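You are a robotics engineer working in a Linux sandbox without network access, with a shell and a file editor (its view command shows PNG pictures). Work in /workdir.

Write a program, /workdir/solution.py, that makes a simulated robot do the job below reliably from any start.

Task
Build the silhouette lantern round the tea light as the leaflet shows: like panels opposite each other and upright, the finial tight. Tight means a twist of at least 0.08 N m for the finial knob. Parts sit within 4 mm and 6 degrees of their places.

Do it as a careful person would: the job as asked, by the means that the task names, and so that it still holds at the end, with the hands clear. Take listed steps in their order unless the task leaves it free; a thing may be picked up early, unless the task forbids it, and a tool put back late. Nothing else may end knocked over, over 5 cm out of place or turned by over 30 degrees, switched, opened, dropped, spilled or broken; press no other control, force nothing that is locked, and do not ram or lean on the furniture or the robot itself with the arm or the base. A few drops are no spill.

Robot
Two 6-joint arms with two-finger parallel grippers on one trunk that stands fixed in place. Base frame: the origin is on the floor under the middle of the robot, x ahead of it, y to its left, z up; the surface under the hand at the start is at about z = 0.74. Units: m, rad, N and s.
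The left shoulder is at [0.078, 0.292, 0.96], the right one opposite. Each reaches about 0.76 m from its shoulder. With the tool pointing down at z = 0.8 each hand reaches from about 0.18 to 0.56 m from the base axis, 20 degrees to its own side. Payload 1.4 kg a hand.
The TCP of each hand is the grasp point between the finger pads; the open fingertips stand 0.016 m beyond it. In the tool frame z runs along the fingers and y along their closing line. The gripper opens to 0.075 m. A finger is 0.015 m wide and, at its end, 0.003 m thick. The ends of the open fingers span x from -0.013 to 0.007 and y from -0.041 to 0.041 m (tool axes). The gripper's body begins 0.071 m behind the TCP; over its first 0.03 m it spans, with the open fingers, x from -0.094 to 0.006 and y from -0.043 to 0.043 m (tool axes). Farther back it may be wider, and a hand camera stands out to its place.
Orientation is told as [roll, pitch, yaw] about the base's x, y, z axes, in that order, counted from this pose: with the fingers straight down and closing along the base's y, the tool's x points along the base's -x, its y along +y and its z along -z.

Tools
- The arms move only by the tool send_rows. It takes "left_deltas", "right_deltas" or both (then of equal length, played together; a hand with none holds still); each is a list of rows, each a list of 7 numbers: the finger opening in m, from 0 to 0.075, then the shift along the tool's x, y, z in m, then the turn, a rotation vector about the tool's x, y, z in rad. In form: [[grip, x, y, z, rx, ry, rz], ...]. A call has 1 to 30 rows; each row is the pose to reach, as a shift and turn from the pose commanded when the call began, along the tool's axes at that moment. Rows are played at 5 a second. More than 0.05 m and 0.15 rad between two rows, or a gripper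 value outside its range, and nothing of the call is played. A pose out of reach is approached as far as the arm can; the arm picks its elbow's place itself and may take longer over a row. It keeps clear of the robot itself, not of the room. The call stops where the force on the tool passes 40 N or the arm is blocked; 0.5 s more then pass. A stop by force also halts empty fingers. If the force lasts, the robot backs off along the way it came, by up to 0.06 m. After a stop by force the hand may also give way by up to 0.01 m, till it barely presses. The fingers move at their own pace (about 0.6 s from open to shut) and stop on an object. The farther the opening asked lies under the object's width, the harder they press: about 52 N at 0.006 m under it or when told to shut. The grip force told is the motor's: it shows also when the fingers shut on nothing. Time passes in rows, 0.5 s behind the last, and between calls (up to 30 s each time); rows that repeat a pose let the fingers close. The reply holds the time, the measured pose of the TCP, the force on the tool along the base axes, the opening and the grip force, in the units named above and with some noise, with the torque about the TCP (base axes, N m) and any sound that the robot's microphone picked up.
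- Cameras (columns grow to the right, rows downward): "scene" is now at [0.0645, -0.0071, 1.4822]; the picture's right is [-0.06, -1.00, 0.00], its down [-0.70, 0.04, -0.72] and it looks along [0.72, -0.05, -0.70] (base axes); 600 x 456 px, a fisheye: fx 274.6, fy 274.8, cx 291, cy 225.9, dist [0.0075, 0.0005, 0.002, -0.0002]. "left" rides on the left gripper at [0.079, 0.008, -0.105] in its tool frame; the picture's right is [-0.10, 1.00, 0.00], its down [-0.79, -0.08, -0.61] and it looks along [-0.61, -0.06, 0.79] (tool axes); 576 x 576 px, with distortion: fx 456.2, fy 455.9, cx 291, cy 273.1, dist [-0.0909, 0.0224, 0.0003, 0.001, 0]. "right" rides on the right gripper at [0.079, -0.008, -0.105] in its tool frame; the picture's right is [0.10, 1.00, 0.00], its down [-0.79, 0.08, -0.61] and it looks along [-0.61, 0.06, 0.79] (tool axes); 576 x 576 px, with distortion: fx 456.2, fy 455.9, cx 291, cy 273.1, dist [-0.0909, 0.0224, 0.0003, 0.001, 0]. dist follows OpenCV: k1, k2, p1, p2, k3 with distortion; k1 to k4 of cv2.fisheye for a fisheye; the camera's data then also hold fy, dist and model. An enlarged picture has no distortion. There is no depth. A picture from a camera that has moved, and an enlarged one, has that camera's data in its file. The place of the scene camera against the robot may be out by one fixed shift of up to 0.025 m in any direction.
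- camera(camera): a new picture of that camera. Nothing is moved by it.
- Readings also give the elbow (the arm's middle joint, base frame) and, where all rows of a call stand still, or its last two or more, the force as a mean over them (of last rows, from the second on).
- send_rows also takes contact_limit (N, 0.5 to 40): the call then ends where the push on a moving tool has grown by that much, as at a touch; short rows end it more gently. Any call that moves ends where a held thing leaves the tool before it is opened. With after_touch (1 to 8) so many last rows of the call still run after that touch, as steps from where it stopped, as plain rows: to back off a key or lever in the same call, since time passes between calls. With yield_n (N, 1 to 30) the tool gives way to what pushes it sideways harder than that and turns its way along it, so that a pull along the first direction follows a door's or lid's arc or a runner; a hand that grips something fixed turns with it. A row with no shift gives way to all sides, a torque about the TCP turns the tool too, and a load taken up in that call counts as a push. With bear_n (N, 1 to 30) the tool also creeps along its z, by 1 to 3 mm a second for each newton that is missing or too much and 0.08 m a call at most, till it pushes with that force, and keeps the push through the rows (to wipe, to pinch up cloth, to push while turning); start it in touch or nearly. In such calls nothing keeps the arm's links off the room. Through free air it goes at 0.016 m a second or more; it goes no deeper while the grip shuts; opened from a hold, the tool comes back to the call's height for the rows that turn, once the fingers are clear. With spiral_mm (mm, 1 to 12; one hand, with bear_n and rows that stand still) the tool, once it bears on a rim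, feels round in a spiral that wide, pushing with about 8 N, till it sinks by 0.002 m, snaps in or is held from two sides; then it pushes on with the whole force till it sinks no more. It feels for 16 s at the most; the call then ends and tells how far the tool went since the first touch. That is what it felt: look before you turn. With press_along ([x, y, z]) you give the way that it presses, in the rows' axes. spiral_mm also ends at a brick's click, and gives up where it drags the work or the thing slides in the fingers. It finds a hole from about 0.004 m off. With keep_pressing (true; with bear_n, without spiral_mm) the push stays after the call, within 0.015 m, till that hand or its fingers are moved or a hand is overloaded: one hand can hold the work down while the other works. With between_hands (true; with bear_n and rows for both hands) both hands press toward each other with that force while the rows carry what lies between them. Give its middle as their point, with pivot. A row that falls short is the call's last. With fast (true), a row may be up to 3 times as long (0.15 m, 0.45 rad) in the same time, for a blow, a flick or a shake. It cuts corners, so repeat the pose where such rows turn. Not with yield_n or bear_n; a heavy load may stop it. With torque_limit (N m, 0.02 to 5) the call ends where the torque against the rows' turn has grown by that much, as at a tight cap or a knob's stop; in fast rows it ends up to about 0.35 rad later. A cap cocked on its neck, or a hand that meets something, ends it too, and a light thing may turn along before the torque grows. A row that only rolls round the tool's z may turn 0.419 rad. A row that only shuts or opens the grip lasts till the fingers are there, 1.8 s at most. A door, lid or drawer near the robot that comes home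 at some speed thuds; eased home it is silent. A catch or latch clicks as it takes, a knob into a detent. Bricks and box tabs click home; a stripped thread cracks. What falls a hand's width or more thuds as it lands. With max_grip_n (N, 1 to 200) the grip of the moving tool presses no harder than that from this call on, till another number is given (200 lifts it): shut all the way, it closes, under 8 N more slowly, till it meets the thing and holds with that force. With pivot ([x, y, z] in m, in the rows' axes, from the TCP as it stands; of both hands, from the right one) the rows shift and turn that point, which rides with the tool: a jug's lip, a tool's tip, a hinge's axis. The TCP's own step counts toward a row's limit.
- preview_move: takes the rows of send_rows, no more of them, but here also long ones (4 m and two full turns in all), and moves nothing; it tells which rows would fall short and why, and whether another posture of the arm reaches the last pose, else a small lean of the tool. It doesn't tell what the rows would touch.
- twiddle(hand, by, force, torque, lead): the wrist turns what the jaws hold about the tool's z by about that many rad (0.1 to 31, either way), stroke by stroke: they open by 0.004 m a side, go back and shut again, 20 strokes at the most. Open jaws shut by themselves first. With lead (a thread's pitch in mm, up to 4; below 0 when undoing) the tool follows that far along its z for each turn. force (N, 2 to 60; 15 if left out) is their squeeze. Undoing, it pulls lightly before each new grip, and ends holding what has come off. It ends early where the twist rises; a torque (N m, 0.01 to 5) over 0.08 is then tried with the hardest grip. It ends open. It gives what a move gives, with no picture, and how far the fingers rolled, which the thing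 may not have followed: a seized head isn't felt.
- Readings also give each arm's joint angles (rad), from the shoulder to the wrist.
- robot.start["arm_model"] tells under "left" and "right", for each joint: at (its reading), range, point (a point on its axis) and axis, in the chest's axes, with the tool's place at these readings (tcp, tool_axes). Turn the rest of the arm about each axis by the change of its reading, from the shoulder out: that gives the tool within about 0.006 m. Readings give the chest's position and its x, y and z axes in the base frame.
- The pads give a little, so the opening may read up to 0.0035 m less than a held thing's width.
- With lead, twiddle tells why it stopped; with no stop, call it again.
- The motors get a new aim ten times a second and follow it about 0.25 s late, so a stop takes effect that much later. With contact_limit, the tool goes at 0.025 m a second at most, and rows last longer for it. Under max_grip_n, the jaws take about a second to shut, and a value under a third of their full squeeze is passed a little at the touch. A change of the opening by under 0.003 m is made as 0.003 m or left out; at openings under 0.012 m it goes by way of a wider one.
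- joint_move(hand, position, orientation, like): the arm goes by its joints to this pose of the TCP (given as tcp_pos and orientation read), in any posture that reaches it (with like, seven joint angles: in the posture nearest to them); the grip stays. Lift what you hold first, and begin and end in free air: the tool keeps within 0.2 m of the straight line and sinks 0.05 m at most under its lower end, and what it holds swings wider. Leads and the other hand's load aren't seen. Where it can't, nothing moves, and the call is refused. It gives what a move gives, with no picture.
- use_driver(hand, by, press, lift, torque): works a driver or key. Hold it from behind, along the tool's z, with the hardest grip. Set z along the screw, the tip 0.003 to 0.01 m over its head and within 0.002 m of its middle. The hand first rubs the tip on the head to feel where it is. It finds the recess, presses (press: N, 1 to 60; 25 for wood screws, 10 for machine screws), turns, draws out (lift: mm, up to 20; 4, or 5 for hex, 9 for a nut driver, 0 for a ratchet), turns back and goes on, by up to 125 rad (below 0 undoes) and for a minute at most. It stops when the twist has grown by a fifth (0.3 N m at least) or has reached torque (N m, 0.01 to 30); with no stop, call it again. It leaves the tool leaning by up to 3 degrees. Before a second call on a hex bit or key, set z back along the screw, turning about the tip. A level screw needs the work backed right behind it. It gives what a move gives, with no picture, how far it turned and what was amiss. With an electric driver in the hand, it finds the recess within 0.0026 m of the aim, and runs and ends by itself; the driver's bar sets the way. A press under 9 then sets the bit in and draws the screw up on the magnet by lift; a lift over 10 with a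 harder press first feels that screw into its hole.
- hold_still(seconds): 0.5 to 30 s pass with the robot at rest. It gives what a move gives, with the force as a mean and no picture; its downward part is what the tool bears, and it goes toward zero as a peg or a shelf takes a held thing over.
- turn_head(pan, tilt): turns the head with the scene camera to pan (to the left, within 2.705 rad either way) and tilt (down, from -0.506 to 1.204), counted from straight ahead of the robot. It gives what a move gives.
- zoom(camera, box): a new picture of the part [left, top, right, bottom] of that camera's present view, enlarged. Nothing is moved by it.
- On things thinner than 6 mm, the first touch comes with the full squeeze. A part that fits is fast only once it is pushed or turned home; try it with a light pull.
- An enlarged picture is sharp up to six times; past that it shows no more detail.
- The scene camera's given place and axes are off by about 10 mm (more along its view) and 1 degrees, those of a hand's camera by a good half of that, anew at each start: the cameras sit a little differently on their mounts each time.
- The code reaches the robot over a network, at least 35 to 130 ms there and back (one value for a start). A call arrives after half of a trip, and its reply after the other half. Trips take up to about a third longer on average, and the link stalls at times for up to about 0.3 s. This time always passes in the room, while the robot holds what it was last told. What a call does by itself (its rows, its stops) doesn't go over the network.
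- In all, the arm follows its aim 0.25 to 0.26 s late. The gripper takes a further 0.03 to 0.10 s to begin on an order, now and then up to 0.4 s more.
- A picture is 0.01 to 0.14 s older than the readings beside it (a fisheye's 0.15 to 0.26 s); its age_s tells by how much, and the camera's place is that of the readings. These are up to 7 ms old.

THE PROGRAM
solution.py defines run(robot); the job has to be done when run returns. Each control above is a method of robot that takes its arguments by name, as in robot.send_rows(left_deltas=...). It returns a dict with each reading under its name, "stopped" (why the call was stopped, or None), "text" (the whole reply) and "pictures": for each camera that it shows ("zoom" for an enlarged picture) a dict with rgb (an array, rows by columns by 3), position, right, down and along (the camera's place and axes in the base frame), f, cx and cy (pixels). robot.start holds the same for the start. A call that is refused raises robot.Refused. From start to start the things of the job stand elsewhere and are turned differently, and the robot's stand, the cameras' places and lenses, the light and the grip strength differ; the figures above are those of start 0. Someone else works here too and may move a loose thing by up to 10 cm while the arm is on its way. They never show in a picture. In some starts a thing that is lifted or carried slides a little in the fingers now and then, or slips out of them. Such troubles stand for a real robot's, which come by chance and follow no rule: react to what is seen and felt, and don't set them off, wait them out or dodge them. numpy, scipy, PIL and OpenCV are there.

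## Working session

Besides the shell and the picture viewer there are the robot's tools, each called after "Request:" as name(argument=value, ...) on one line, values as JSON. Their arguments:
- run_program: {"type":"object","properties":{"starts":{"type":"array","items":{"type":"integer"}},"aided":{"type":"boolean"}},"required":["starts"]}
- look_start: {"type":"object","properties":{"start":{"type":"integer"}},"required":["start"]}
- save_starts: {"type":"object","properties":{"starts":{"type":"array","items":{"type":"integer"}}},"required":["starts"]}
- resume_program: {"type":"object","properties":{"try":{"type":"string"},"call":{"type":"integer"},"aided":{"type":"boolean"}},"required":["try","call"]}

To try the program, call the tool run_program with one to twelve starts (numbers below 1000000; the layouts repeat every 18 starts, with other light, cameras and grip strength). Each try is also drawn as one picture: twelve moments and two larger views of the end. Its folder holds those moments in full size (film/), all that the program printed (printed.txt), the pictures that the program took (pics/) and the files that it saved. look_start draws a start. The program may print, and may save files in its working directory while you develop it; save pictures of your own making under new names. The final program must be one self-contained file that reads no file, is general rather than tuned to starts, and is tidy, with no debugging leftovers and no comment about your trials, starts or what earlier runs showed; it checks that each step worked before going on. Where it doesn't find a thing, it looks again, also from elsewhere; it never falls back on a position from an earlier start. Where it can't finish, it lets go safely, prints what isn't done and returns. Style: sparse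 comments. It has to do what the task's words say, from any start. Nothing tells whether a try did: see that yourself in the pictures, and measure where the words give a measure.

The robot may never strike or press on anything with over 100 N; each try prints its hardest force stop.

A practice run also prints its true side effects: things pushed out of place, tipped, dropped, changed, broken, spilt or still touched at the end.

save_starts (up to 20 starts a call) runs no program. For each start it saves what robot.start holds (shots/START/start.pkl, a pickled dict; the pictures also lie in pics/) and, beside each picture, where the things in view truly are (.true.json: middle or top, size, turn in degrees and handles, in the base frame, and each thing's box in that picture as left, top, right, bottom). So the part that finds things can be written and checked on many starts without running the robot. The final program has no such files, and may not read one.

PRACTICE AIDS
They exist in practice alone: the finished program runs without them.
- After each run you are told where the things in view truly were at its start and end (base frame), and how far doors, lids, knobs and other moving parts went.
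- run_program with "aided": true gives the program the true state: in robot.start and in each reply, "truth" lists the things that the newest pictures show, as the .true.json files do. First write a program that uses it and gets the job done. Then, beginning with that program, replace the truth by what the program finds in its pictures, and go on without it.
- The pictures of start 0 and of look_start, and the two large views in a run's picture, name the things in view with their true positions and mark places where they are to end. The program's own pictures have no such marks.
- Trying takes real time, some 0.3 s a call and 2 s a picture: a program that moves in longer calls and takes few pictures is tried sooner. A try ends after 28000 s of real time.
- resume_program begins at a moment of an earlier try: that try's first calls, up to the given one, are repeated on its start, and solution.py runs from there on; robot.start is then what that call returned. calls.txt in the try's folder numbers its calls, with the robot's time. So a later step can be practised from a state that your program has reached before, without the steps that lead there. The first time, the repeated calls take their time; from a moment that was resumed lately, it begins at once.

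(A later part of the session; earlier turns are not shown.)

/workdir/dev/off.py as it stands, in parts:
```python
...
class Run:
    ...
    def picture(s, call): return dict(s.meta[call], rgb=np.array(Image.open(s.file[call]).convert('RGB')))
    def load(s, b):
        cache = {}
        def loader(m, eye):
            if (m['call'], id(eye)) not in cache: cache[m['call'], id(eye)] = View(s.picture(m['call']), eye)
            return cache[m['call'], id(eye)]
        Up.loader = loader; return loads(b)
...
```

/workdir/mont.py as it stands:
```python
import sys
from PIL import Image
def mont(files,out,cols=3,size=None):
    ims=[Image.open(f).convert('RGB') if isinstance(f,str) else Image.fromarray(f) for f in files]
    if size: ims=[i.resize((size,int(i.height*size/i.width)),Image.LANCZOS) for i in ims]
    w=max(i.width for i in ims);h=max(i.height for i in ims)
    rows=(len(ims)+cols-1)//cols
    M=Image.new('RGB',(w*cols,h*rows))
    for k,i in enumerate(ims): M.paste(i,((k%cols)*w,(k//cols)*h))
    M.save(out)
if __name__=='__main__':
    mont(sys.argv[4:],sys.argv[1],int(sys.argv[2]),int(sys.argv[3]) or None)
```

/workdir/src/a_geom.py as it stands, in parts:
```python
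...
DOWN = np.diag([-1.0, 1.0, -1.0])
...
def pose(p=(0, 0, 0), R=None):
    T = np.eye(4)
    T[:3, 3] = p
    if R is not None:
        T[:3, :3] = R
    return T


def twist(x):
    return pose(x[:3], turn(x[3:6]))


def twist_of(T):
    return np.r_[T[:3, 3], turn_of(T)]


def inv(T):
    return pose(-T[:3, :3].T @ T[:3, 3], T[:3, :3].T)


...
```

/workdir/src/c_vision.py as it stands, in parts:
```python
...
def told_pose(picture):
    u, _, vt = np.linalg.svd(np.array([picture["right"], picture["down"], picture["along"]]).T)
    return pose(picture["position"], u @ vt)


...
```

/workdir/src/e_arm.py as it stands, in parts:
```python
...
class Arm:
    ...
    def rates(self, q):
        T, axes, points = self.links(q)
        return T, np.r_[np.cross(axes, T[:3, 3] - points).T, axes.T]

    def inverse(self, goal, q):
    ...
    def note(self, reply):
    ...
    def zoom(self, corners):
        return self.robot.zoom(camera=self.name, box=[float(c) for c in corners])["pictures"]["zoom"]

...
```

Request:
run_program(starts=[0], aided=true)

```text
start 0: the program ran to its end; ended at 588 s after 478 calls; force stops 0; side effects: none; picture: runs/006_start0/film.png
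truly, at the start (base frame, m): battery tea light middle [0.37, 0.319, 0.766], turned 70.0 degrees; corner post middle [0.427, 0.297, 0.803], turned -90.0 degrees; corner post middle [0.427, 0.252, 0.803], turned -90.0 degrees; corner post middle [0.427, 0.207, 0.803], turned -90.0 degrees; corner post middle [0.427, 0.162, 0.803], turned -90.0 degrees; fir tree panel middle [0.455, -0.12, 0.792], turned -90.0 degrees; butterfly panel middle [0.455, -0.22, 0.792], turned -90.0 degrees; fir tree panel middle [0.365, -0.22, 0.792], turned -90.0 degrees; butterfly panel middle [0.365, -0.12, 0.792], turned -90.0 degrees; lantern roof middle [0.279, -0.175, 0.776], turned 60.0 degrees; finial knob middle [0.251, 0.195, 0.764], turned 125.0 degrees; lantern base middle [0.372, 0.03, 0.765], turned -90.0 degrees; green job board middle [0.342, 0.03, 0.756], turned -90.0 degrees; pendant box middle [0.372, -0.66, 0.749], turned -86.0 degrees; wax tin middle [0.462, -0.66, 0.748], turned -90.0 degrees; lantern leaflet middle [0.639, 0.001, 0.873], turned -82.0 degrees
truly, at the end (base frame, m): battery tea light middle [0.37, 0.319, 0.766], turned 70.0 degrees; corner post middle [0.427, 0.297, 0.803], turned -90.0 degrees; corner post middle [0.427, 0.252, 0.803], turned -90.0 degrees; corner post middle [0.427, 0.207, 0.803], turned -90.0 degrees; corner post middle [0.427, 0.162, 0.803], turned -90.0 degrees; fir tree panel middle [0.455, -0.12, 0.792], turned -90.0 degrees; butterfly panel middle [0.455, -0.22, 0.792], turned -90.0 degrees; fir tree panel middle [0.365, -0.22, 0.792], turned -90.0 degrees; butterfly panel middle [0.365, -0.12, 0.792], turned -90.0 degrees; lantern roof middle [0.279, -0.175, 0.776], turned 60.0 degrees; finial knob middle [0.251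, 0.195, 0.764], turned 125.0 degrees; lantern base middle [0.372, 0.03, 0.765], turned -90.0 degrees; green job board middle [0.342, 0.03, 0.756], turned -90.0 degrees; pendant box middle [0.372, -0.66, 0.749], turned -86.0 degrees; wax tin middle [0.462, -0.66, 0.748], turned -90.0 degrees
5  1.19  4.89 -3.99  4.62  1.99] tcp [-0.67  0.38 -1.55] true [-1.5   0.15 -1.78]
left 3 q-c [ 0.92  1.45  6.13 -1.42  1.32 -0.68] tcp [-1.45  1.09 -1.99] true [-1.88  0.99 -2.14]
left 3 q-c [1.74 1.49 0.81 0.85 2.87 0.9 ] tcp [-0.56  0.26 -0.7 ] true [-1.2   0.21 -0.86]
left 3 q-c [ 2.29 -0.49  4.74 -1.28  3.41  0.92] tcp [-1.12  0.58 -1.01] true [-1.78  0.71 -1.28]
no ik [0.37 0.32 0.77] -100 25
right 1 q-c [ 1.53 11.2   0.39  7.42  2.53 -0.36] tcp [-2.04 -1.97 -4.25] true [-2.37 -2.1  -5.14]
right 1 q-c [-1.39  6.88  2.37 -0.1  -0.01 -3.55] tcp [-0.4  -1.44 -3.06] true [-0.1  -2.02 -3.68]
right 1 q-c [ 2.89  9.39 -1.22  3.94  0.77 -2.09] tcp [-1.55 -0.38 -3.11] true [-1.32 -0.94 -3.75]
right 1 q-c [-2.38 11.08  2.54  4.56  2.87  0.35] tcp [-0.91 -2.98 -4.72] true [-0.45 -4.2  -5.51]
right 1 q-c [ 0.15  9.54 -0.62  4.93  1.33  0.04] tcp [-1.08 -1.4  -3.36] true [-0.71 -2.49 -4.  ]
right 1 q-c [-1.69  8.87  0.2   6.03 -0.48 -1.74] tcp [-1.05 -2.08 -3.37] true [-0.53 -2.92 -4.24]
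right 1 q-c [-1.45  8.57 -2.51 -0.64  0.95 -0.27] tcp [ 0.71 -0.29 -2.4 ] true [ 0.7  -0.64 -3.19]
right 2 q-c [-3.6   4.04  1.82  1.02 -3.03 -3.51] tcp [-0.06 -1.56 -1.93] true [-0.05 -2.35 -2.49]
right 2 q-c [ 0.    3.22  2.42  1.89 -0.04 -1.29] tcp [-0.98 -1.13 -1.82] true [-0.77 -2.11 -2.57]
right 2 q-c [-1.69  3.58  3.39 -1.2  -1.22 -2.76] tcp [-0.34 -1.19 -2.14] true [-0.62 -1.44 -2.72]
right 2 q-c [-1.64  2.64  5.8  -1.5  -0.   -0.83] tcp [-0.71 -1.72 -2.4 ] true [-0.55 -2.25 -2.92]
right 2 q-c [-1.59  5.32  4.41 -0.74  2.39 -1.3 ] tcp [-0.37 -1.95 -3.02] true [ 0.39 -3.03 -3.72]
right 2 q-c [ 0.89  3.37  4.98 -0.35  2.95 -0.69] tcp [-1.1  -1.45 -2.49] true [-0.7  -2.27 -3.21]
right 2 q-c [-0.05  1.51  4.62  0.68  0.52  0.09] tcp [-1.13 -1.38 -1.75] true [-0.75 -2.22 -2.6 ]
right 3 q-c [0.96 4.01 1.69 3.03 0.53 0.78] tcp [-1.32 -0.97 -1.92] true [-1.04 -1.64 -2.49]
right 3 q-c [-1.53  4.76  3.81 -1.54 -0.04 -0.12] tcp [-0.42 -1.3  -2.65] true [-0.38 -1.5  -3.13]
right 3 q-c [-0.56  7.06  0.31  1.11 -0.99 -0.83] tcp [-0.58 -0.75 -2.62] true [-0.62 -1.02 -3.37]
right 3 q-c [ 0.51  5.11  2.15  1.51  0.56 -0.85] tcp [-1.04 -1.03 -2.43] true [-0.96 -1.72 -3.23]
right 3 q-c [-2.99  1.64  6.34 -0.62  0.89 -2.16] tcp [-0.37 -2.42 -2.23] true [-0.25 -2.87 -2.93]
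right 3 q-c [-2.63  6.24  2.66  4.17 -1.85 -4.04] tcp [-0.98 -2.35 -2.99] true [-0.37 -3.29 -3.61]
right 3 q-c [ 0.14  0.09  8.77 -2.82  0.72 -0.74] tcp [-1.41 -1.67 -2.23] true [-1.27 -2.12 -2.87]
calls 478 cpu 15 fits 109
```

```bash
cd /workdir && cat > dev/plot.py <<'EOF'
import numpy as np
from PIL import Image, ImageDraw
COL=[(200,0,0),(0,0,220),(0,150,0),(200,120,0),(150,0,150),(0,150,150)]
def plot(series,title='',w=450,h=330):
    im=Image.new('RGB',(w,h),'white'); d=ImageDraw.Draw(im)
    X=np.concatenate([s[0] for s in series]);Y=np.concatenate([s[1] for s in series])
    x0,x1,y0,y1=X.min(),X.max(),Y.min(),Y.max(); x1+=1e-9;y1+=1e-9
    f=lambda x,y:(40+(x-x0)/(x1-x0)*(w-50),h-20-(y-y0)/(y1-y0)*(h-40))
    def ticks(a,b):
        s=10**np.floor(np.log10((b-a)/3)); s*= 1 if (b-a)/s<8 else 2 if (b-a)/s<16 else 5
        return np.arange(np.ceil(a/s),np.floor(b/s)+1)*s
    for t in ticks(x0,x1): d.line([f(t,y0),f(t,y1)],fill=(225,225,225)); d.text((f(t,y0)[0]-8,h-16),'%g'%round(t,6),fill=0)
    for t in ticks(y0,y1): d.line([f(x0,t),f(x1,t)],fill=(225,225,225)); d.text((2,f(x0,t)[1]-5),'%g'%round(t,6),fill=0)
    for k,(x,y) in enumerate(series):
        p=[f(a,b) for a,b in zip(x,y)]; d.line(p,fill=COL[k%6])
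        for a,b in p: d.ellipse([a-1.5,b-1.5,a+1.5,b+1.5],fill=COL[k%6])
    d.text((50,3),title,fill=0); return np.array(im)
EOF
python3 - <<'EOF'
import pickle,sys,numpy as np
sys.path.insert(0,'dev')
from plot import plot
from mont import mont
D=pickle.load(open('runs/006_start0/d.pkl','rb'))
L=D['loop']*1000;F=D['fineright']*1000;G=D['fineleft']*1000
ims=[plot([(L[:,j],L[:,6+j]),(L[:,j],L[:,12+j]),(F[:,j],F[:,6+j])],'R J%d  q(red) true(blue) fine(green) vs cmd'%(j+1)) for j in range(6)]
ims+=[plot([(G[:,j],G[:,6+j])],'L J%d'%(j+1)) for j in range(6)]
mont(ims,'/tmp/a.png',3)
EOF
grep '^left' runs/006_start0/printed.txt | head -21
```

```text
left 1 q-c [3.16 6.34 0.04 3.19 7.08 4.83] tcp [-1.1   0.74 -2.11] true [-2.07  0.3  -2.39]
left 1 q-c [-0.17  6.84  1.37  1.54  4.9   3.25] tcp [-0.61  1.45 -2.6 ] true [-1.49  1.38 -2.9 ]
left 1 q-c [ 3.91  6.77  4.45 -0.08  5.34  4.59] tcp [-1.99  0.75 -3.33] true [-3.03  0.14 -3.52]
left 1 q-c [-0.77  2.89  5.58 -3.54  4.85  1.86] tcp [-0.34  1.56 -2.28] true [-0.67  1.86 -2.46]
left 1 q-c [1.12 6.92 0.18 2.34 3.86 1.9 ] tcp [-0.81  0.89 -2.35] true [-1.08  1.12 -2.8 ]
left 1 q-c [ 2.19  6.83  0.53 -0.37  3.2   0.73] tcp [-0.65  0.2  -2.35] true [-1.79 -0.55 -2.66]
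left 1 q-c [-0.26  3.71  2.9  -0.56  2.55 -2.31] tcp [-0.47  1.18 -1.92] true [-1.48  0.54 -2.12]
left 2 q-c [ 0.28  0.85  7.53 -1.64  3.45 -1.07] tcp [-1.34  1.8  -2.14] true [-1.96  1.63 -2.4 ]
left 2 q-c [-1.24  3.73  4.09  0.78  1.26 -0.25] tcp [-1.02  1.69 -2.25] true [-1.8   1.82 -2.41]
left 2 q-c [ 0.57  1.91  4.74 -0.66  1.32  1.3 ] tcp [-1.25  0.97 -1.8 ] true [-1.93  0.96 -2.05]
left 2 q-c [-0.05  3.92  4.13 -0.39  0.35  0.11] tcp [-1.19  1.07 -2.3 ] true [-1.82  1.14 -2.57]
left 2 q-c [ 0.47  2.43  6.45 -1.61  3.31 -1.13] tcp [-1.23  1.59 -2.38] true [-1.82  1.34 -2.59]
left 2 q-c [ 0.34  2.91  8.92 -3.3   2.15  0.15] tcp [-1.72  1.72 -3.13] true [-2.42  1.68 -3.4 ]
left 2 q-c [ 1.15  4.61  2.82 -0.45  3.67  0.17] tcp [-0.81  0.93 -2.2 ] true [-1.76  0.93 -2.5 ]
left 3 q-c [ 0.97  1.91  3.29 -0.25  1.32 -1.5 ] tcp [-0.95  0.71 -1.44] true [-1.77  0.13 -1.55]
left 3 q-c [0.06 4.2  4.28 2.42 0.29 0.54] tcp [-1.82  1.5  -2.48] true [-2.61  1.5  -2.87]
left 3 q-c [ 2.1   0.84  1.5  -0.14  2.77 -0.16] tcp [-0.57  0.13 -0.65] true [-1.2   0.07 -0.91]
left 3 q-c [ 2.35  1.19  4.89 -3.99  4.62  1.99] tcp [-0.67  0.38 -1.55] true [-1.5   0.15 -1.78]
left 3 q-c [ 0.92  1.45  6.13 -1.42  1.32 -0.68] tcp [-1.45  1.09 -1.99] true [-1.88  0.99 -2.14]
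left 3 q-c [1.74 1.49 0.81 0.85 2.87 0.9 ] tcp [-0.56  0.26 -0.7 ] true [-1.2   0.21 -0.86]
left 3 q-c [ 2.29 -0.49  4.74 -1.28  3.41  0.92] tcp [-1.12  0.58 -1.01] true [-1.78  0.71 -1.28]
```

View /tmp/a.png

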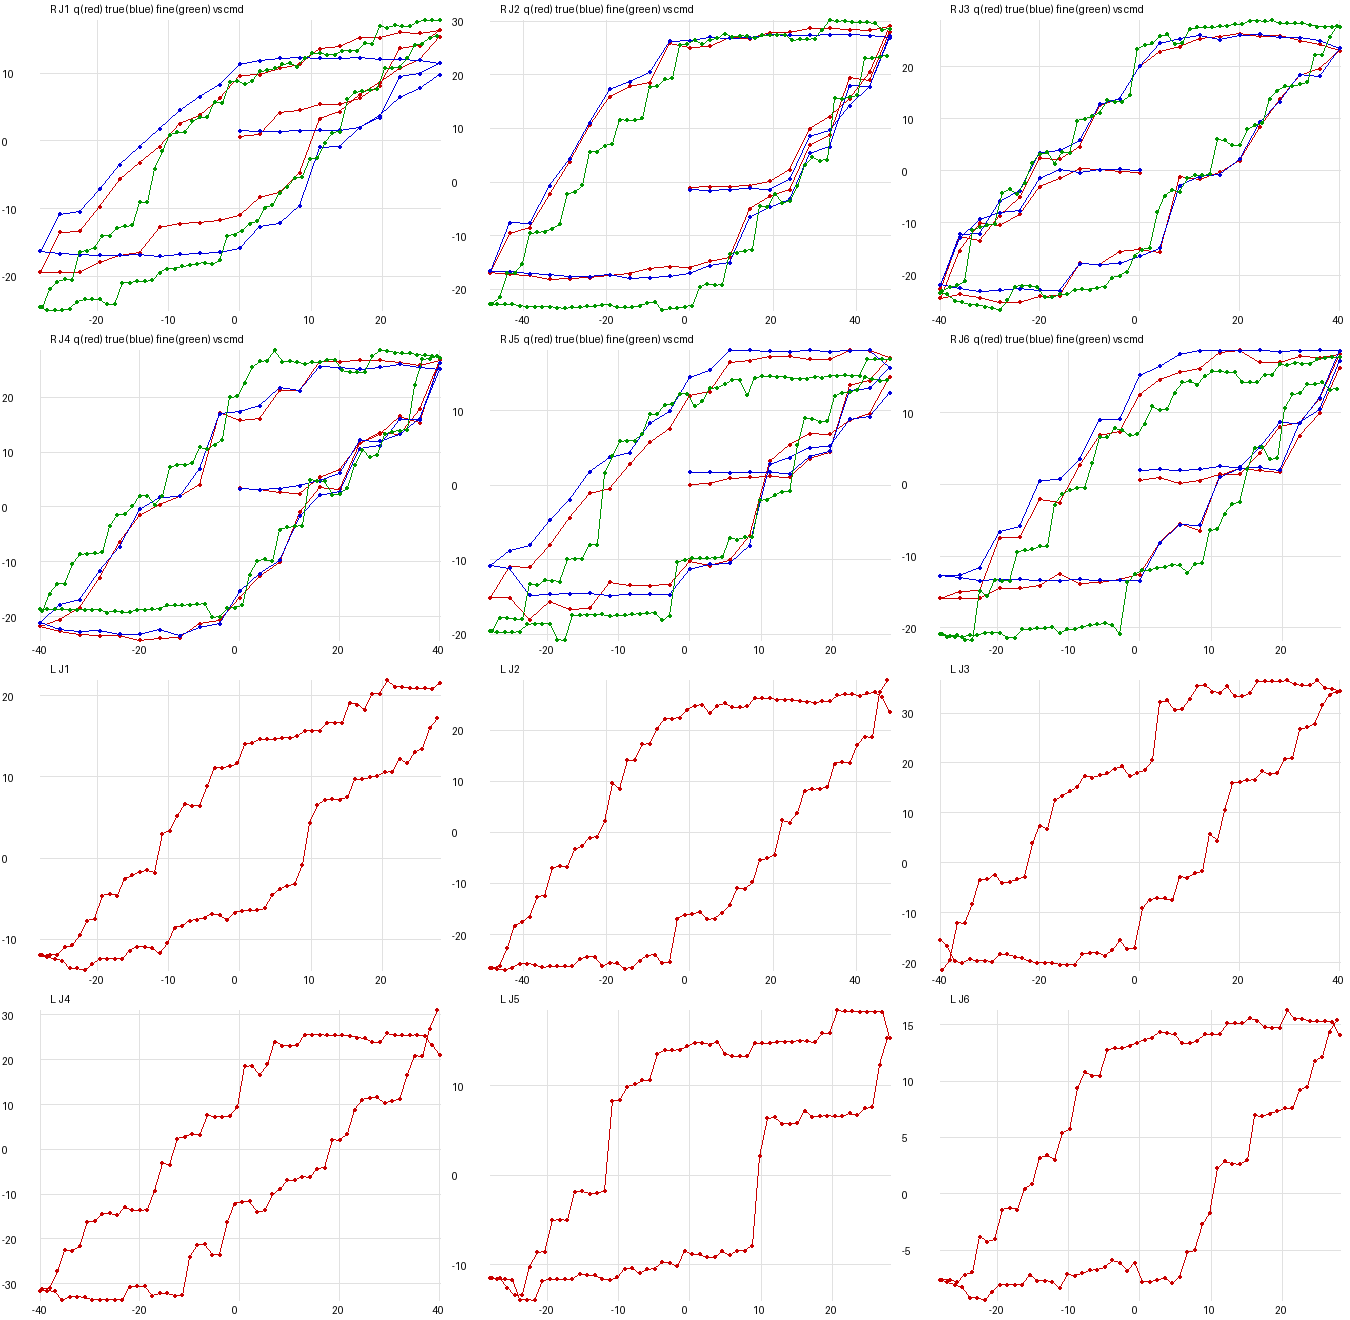

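```bash
cd /workdir && python3 - <<'EOF'
import pickle,sys,numpy as np,glob
np.set_printoptions(suppress=True,linewidth=200,precision=3)
sys.path.insert(0,'dev')
from plot import plot
from mont import mont
D=pickle.load(open('runs/006_start0/d.pkl','rb'))
ims=[]
for n in ('left','right'):
    F=D['fine'+n];J=D['J'+n]
    tau=F[:,12:18]@J; e=F[:,:6]-F[:,6:12]
    K=[np.polyfit(e[:,j],-tau[:,j],1) for j in range(6)]
    print(n,np.array(K).T,[np.std(np.polyval(K[j],e[:,j])+tau[:,j]).round(3) for j in range(6)])
    ims+=[plot([(e[:,j]*1000,-tau[:,j])],n+' J%d'%(j+1),300,220) for j in range(6)]
    print(J)
mont(ims,'/tmp/a.png',6)
fs=sorted(glob.glob('runs/006_start0/pics/*zoom.png'),key=lambda f:int(f.split('/')[-1].split('_')[0]))
calls=[s[0] for s in D['shots']];print(calls,len(fs))
sel=[f for f in fs if int(f.split('/')[-1].split('_')[0]) in calls];print(len(sel))
mont(sel,'/tmp/b.png',6,330)
EOF
```

```text
left [[ 29.083 -21.549  93.311 -70.06   -9.128   4.483]
 [  0.079  -0.145   0.596   0.171  -0.013   0.01 ]] [np.float64(0.169), np.float64(0.181), np.float64(0.573), np.float64(0.456), np.float64(0.086), np.float64(0.029)]
[[-0.217 -0.061 -0.254 -0.186  0.107 -0.034]
 [-0.264  0.052  0.216  0.158  0.128 -0.028]
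 [-0.    -0.322 -0.247 -0.011  0.006 -0.001]
 [ 0.     0.649  0.649  0.649  0.742 -0.163]
 [ 0.     0.761  0.761  0.761 -0.632  0.153]
 [-1.     0.    -0.    -0.     0.223  0.975]]
right [[ 32.806 -20.079  98.687 -67.039 -10.22    7.994]
 [ -0.102  -0.152   0.235  -0.191   0.014  -0.021]] [np.float64(0.19), np.float64(0.24), np.float64(0.498), np.float64(0.272), np.float64(0.079), np.float64(0.037)]
[[-0.281 -0.053 -0.218 -0.165  0.122 -0.031]
 [ 0.261 -0.058 -0.237 -0.179 -0.113  0.031]
 [ 0.    -0.364 -0.263 -0.024  0.002 -0.   ]
 [ 0.    -0.736 -0.736 -0.736 -0.651  0.203]
 [ 0.     0.677  0.677  0.677 -0.707  0.188]
 [ 1.     0.     0.     0.    -0.276 -0.961]]
[177, 180, 184, 187, 190, 455, 457, 459, 461, 463, 465, 467, 469, 471, 473, 475, 477] 124
8
```

View /tmp/a.png

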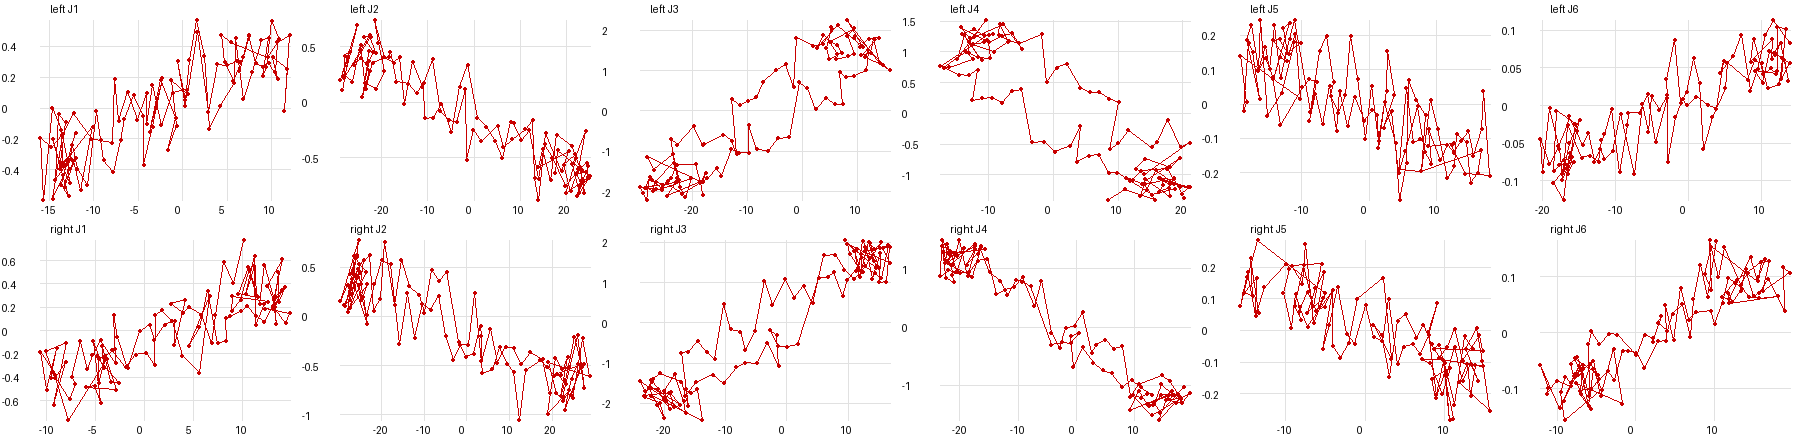

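View /tmp/b.png

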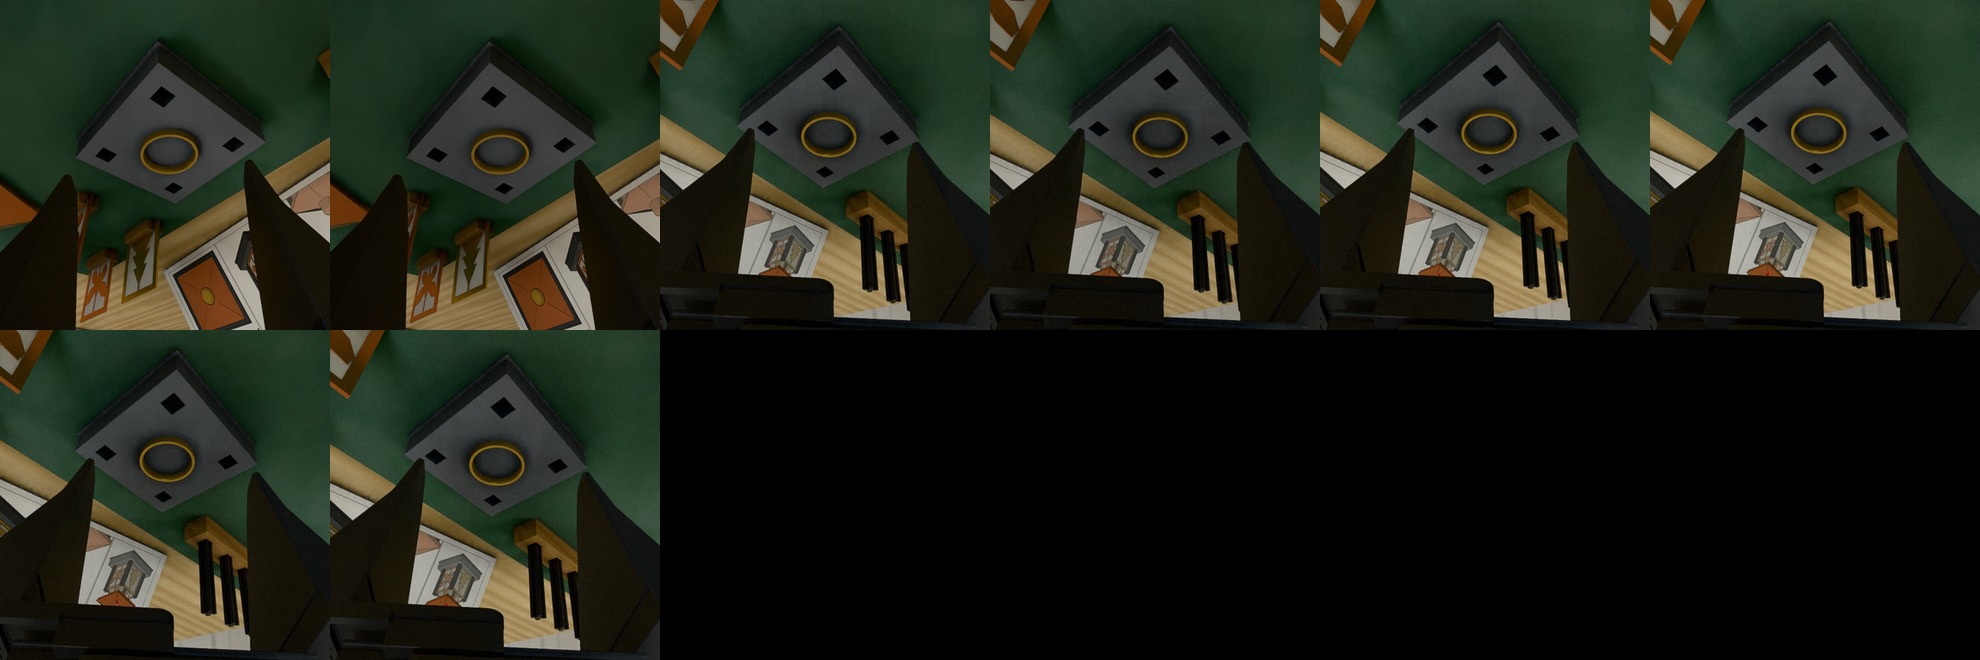

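```bash
cd /workdir && cat > /tmp/k.py <<'EOF'
exec(open('/workdir/dev/off.py').read())
class FR: pass
R=Run('005_start0'); fr=FR(); fr.start=pickle.load(open('shots/0/start.pkl','rb'))
for n in ('left','right'):
    a=Arm(fr,n); rows=[]
    for RR in (R,Run('006_start0')):
      cmd=None
      for name,k,r in RR.log:
        if name=='joint_move' and k['hand']==n:
            cmd=pose(k['position'],Rotation.from_euler('xyz',k['orientation']).as_matrix()@DOWN)
        elif name=='send_rows' and n+'_deltas' in k and cmd is not None:
            cmd=cmd@twist(np.array(k[n+'_deltas'][-1][1:])); a.note(r); aim=a.inverse(cmd,a.q)
            rows.append((aim-a.q,a.rates(a.q)[1],np.r_[r[n+'_wrist_force'],r[n+'_moment']]))
    e=np.array([x[0] for x in rows]);J=np.array([x[1] for x in rows]);w=np.array([x[2] for x in rows])
    for sg in (1,-1):
        tau=np.einsum('nij,ni->nj',J,w*[1,1,1,sg,sg,sg])
        A=np.linalg.lstsq(np.c_[e,np.ones(len(e))],-tau,rcond=None)[0]
        print(n,sg,len(e));print(A.T, (np.c_[e,np.ones(len(e))]@A+tau).std(0))
R=Run('006_start0');D=pickle.load(open(R.dir+'/d.pkl','rb'))
mont([R.picture(s[0])['rgb'] for s in D['shots']],'/tmp/b.png',6,330)
EOF
python3 /tmp/k.py
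```

```text
left 1 190
[[ 28.27   0.3   -3.61   1.28  -3.4   -2.03   0.01]
 [-12.12   2.02  24.27   4.86  -3.21  -2.49  -0.02]
 [-15.15 -32.27  47.97  12.86 -10.35  -4.86   0.05]
 [ -7.4  -30.84  25.87  11.48  -6.05  -2.01   0.04]
 [-13.95   0.05   2.36  -0.07   5.03  -0.37   0.  ]
 [  4.04  -0.74  -0.27  -0.34  -1.07   3.54   0.01]] [0.16 0.2  0.41 0.25 0.08 0.04]
left -1 190
[[ 28.62   0.48  -4.25   1.17  -2.32   5.18   0.03]
 [-12.8    1.63  24.11  -1.24  -3.45  -3.14  -0.01]
 [-15.83 -32.66  47.81   6.76 -10.59  -5.51   0.06]
 [ -8.08 -31.22  25.71   5.38  -6.29  -2.66   0.05]
 [-13.39  -0.54   1.04  -0.83  -1.96  -1.2   -0.01]
 [  4.01  -0.85   0.7   -0.01  -0.96  -3.77   0.  ]] [0.17 0.21 0.43 0.27 0.09 0.04]
right 1 242
[[ 25.2    1.61   0.34   3.07  -0.11  -0.99  -0.01]
 [ -1.75   4.39  32.15  -0.81  -4.73   2.24  -0.03]
 [  6.65 -26.61  58.85   0.07  -6.83  -5.23   0.01]
 [  7.21 -26.02  32.15   2.42  -3.16  -8.24   0.02]
 [-11.61  -0.65  -0.21  -0.94   2.92  -0.91   0.01]
 [  1.63   0.7    0.07   0.32   0.85   3.67  -0.  ]] [0.2  0.24 0.45 0.29 0.09 0.05]
right -1 242
[[ 24.06   1.7    0.99   4.05   1.46   6.7   -0.02]
 [ -1.32   4.32  31.51  -8.74  -4.45   1.43  -0.04]
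 [  7.08 -26.69  58.21  -7.86  -6.55  -6.05   0.01]
 [  7.64 -26.1   31.51  -5.51  -2.88  -9.05   0.02]
 [-10.53  -0.51  -0.31  -1.31  -4.58  -1.72   0.01]
 [  2.9    0.57  -0.51  -0.3    0.77  -4.04   0.01]] [0.21 0.26 0.48 0.31 0.1  0.05]
```

View /tmp/b.png

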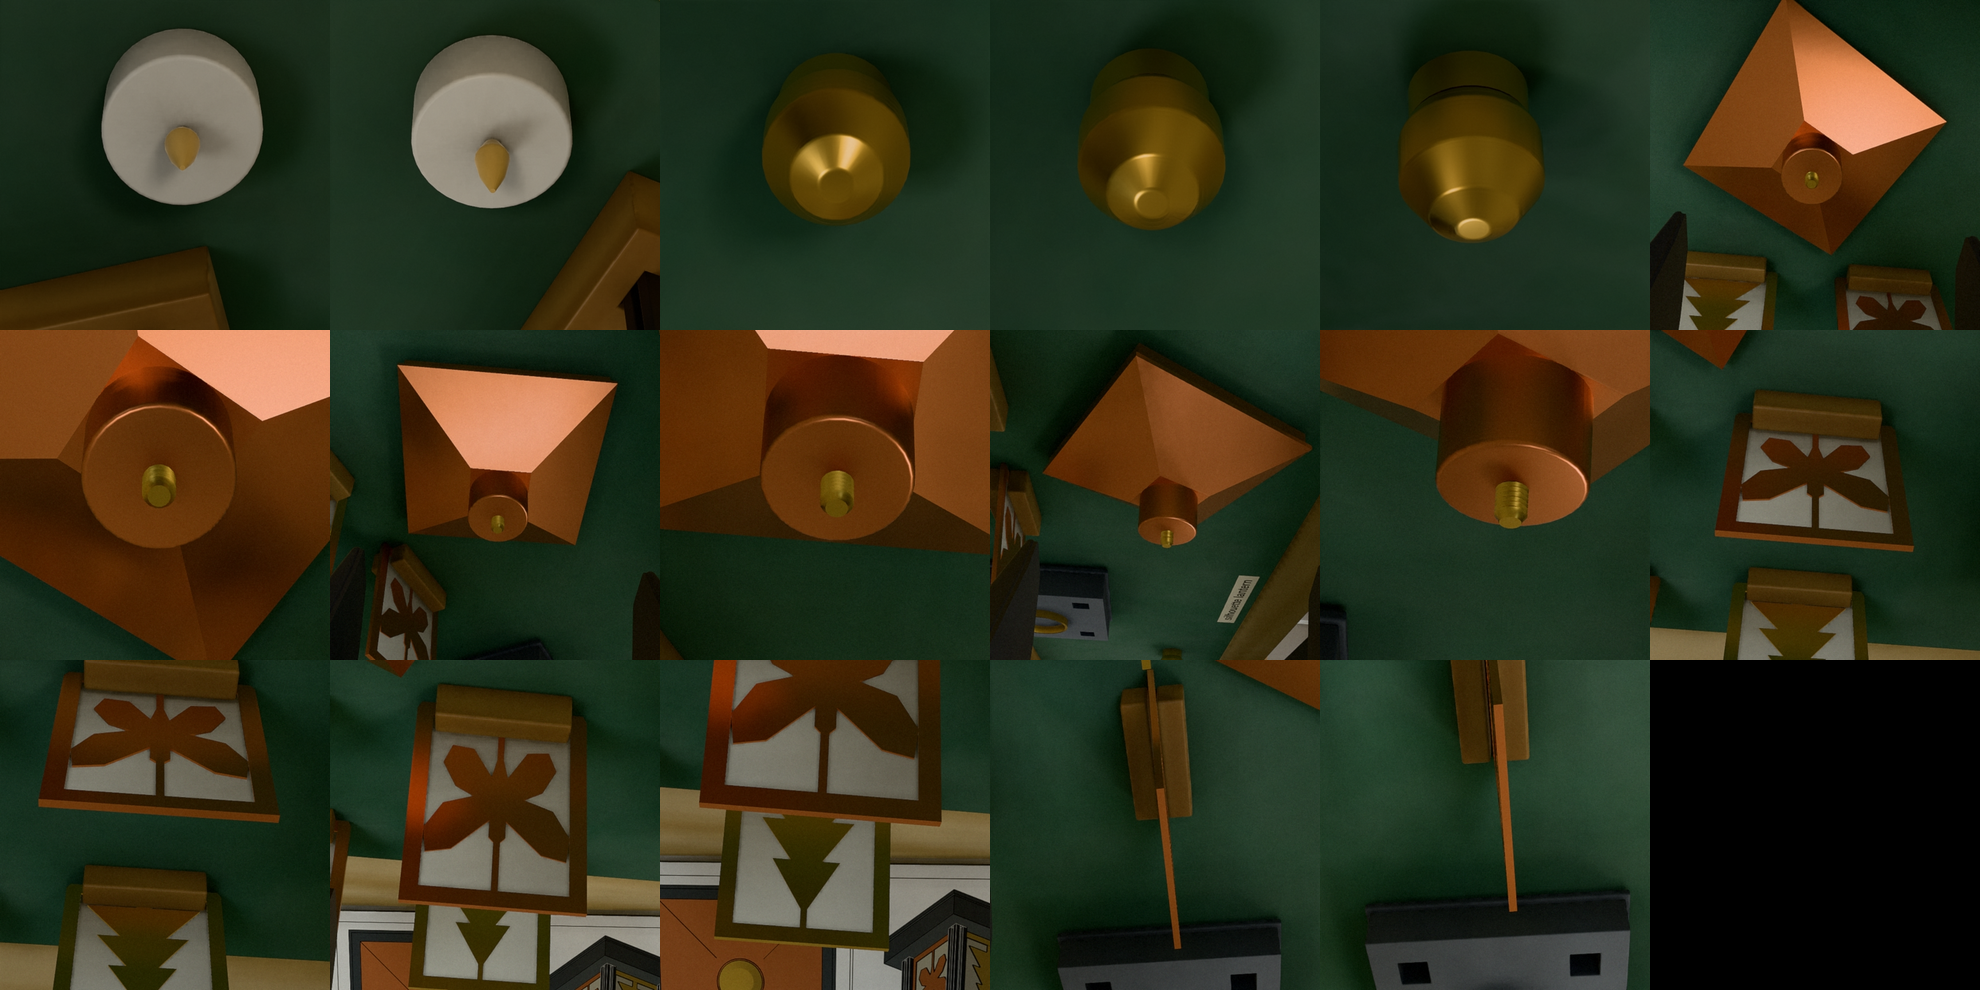

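```bash
cd /workdir
cat > /tmp/k.py <<'EOF'
exec(open('/workdir/dev/off.py').read())
class FR: pass
fr=FR(); fr.start=pickle.load(open('shots/0/start.pkl','rb'))
print({k:v for k,v in fr.start['pictures']['left'].items() if k!='rgb'})
print({k:v for k,v in fr.start['pictures']['scene'].items() if k!='rgb'})
a=Arm(fr,'left')
np.set_printoptions(precision=3)
print(a.points,a.axes,a.low,a.high,a.zero,a.rest,sep='\n')
R=Run('006_start0')
for c in (455,457,459,461):
    e=R.log[c]; m=R.meta[c]; a=Arm(fr,'right'); a.note(R.log[c-1][2])
    print(e[1],m['f'],m['cx'],m['cy'],twist_of(inv(a.told@a.mount)@told_pose(m))*1000)
R=pickle.load(open('runs/002_start0/log.pkl','rb')) if os.path.exists('runs/002_start0/log.pkl') else None
for f in sorted(glob.glob('runs/002_start0/pics/00[0-7]_[sz]*.json')): 
    j=json.load(open(f)); print({k:v for k,v in j.items() if k in('along','f','cx','cy','position','right')})
print(list(fr.start.keys()))
EOF
python3 /tmp/k.py
```

```text
{'position': array([0.2 , 0.19, 1.14]), 'right': array([ 0.11,  0.99, -0.01]), 'down': array([ 0.79, -0.08,  0.61]), 'along': array([ 0.61, -0.07, -0.79]), 'f': 456.2, 'cx': 291.0, 'cy': 273.1, 'fy': 455.9, 'dist': array([-0.09,  0.02,  0.  ,  0.  ,  0.  ]), 'model': 'radial', 'age_s': 0.088}
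{'position': array([ 0.06, -0.01,  1.48]), 'right': array([-0.06, -1.  ,  0.  ]), 'down': array([-0.7 ,  0.04, -0.72]), 'along': array([ 0.72, -0.05, -0.7 ]), 'f': 274.6, 'cx': 291.0, 'cy': 225.9, 'fy': 274.8, 'dist': array([ 0.01,  0.  ,  0.  , -0.  ]), 'model': 'fisheye', 'age_s': 0.243}
[[0.06  0.3   0.919]
 [0.078 0.292 0.96 ]
 [0.101 0.281 1.223]
 [0.327 0.178 1.271]
 [0.363 0.162 1.197]
 [0.327 0.178 1.162]]
[[ 0.     0.    -1.   ]
 [ 0.415  0.91   0.   ]
 [ 0.415  0.91   0.   ]
 [ 0.415  0.91   0.   ]
 [ 0.91  -0.415  0.004]
 [-0.001  0.006  1.   ]]
[-2.583 -1.536  0.035 -1.536  0.035 -2.059]
[3.019 2.059 3.054 1.536 3.107 2.059]
[0.428 0.098 1.521 1.519 1.566 0.418]
[[-1.     0.01   0.001  0.283]
 [ 0.01   1.    -0.006  0.178]
 [-0.001 -0.006 -1.     1.031]
 [ 0.     0.     0.     1.   ]]
{'camera': 'right', 'box': [160.36913280971962, 26.69630855037471, 425.37757114574345, 291.70474688639854]} 958.6 284.2 536.3 [-0.332 -0.062 -0.182 -0.275 -0.425 -0.086]
{'camera': 'right', 'box': [238.43911473105032, 105.32289585490292, 346.5932774003256, 213.47705852417818]} 2375.5 280.5 886.9 [-0.415  0.281  0.233  0.091  0.59   0.183]
{'camera': 'right', 'box': [161.82967198190943, 21.94263588447552, 427.40157581311894, 287.51453971568503]} 955.4 280.6 545.4 [ 0.029 -0.204 -0.395  0.56  -0.002 -0.675]
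{'camera': 'right', 'box': [236.435364769837, 105.83146508679403, 344.87924927963553, 214.27534959659255]} 2369.7 290.3 881.9 [-0.074 -0.205 -0.612  1.023  0.251 -0.343]
{'position': [0.0645, -0.0071, 1.4822], 'right': [-0.0646, -0.9979, 0.0], 'along': [0.7153, -0.0463, -0.6973], 'f': 274.6, 'cx': 291.0, 'cy': 225.9}
{'position': [0.0645, -0.0071, 1.4822], 'right': [-0.0646, -0.9979, 0.0], 'along': [0.7153, -0.0463, -0.6973], 'f': 969.8, 'cx': 382.8, 'cy': 264.1}
{'position': [0.0645, -0.0071, 1.4822], 'right': [-0.0646, -0.9979, 0.0], 'along': [0.7153, -0.0463, -0.6973], 'f': 1938.3, 'cx': 712.8, 'cy': 418.2}
{'position': [0.0645, -0.0071, 1.4822], 'right': [-0.0646, -0.9979, 0.0], 'along': [0.7153, -0.0463, -0.6973], 'f': 2017.2, 'cx': 193.6, 'cy': 457.3}
{'position': [0.0645, -0.0071, 1.4822], 'right': [-0.0646, -0.9979, 0.0], 'along': [0.7153, -0.0463, -0.6973], 'f': 1909.5, 'cx': 711.1, 'cy': 30.1}
{'position': [0.0645, -0.0071, 1.4822], 'right': [-0.0646, -0.9979, 0.0], 'along': [0.7153, -0.0463, -0.6973], 'f': 2004.7, 'cx': 193.3, 'cy': 62.0}
{'position': [0.0645, -0.0071, 1.4822], 'right': [-0.0646, -0.9979, 0.0], 'along': [0.7153, -0.0463, -0.6973], 'f': 2238.3, 'cx': 532.0, 'cy': -585.0}
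{'position': [0.0645, -0.0071, 1.4822], 'right': [-0.0646, -0.9979, 0.0], 'along': [0.7153, -0.0463, -0.6973], 'f': 1881.6, 'cx': -28.2, 'cy': -277.3}
['stopped', 'text', 'time', 'left_tcp_pos', 'left_orientation', 'left_wrist_force', 'left_moment', 'left_gripper_width', 'left_grasp_force', 'left_joint angles', 'left_elbow', 'right_tcp_pos', 'right_orientation', 'right_wrist_force', 'right_moment', 'right_gripper_width', 'right_grasp_force', 'right_joint angles', 'right_elbow', 'chest position', 'chest axes', 'head pan, tilt', 'pictures', 'arm_model']
```

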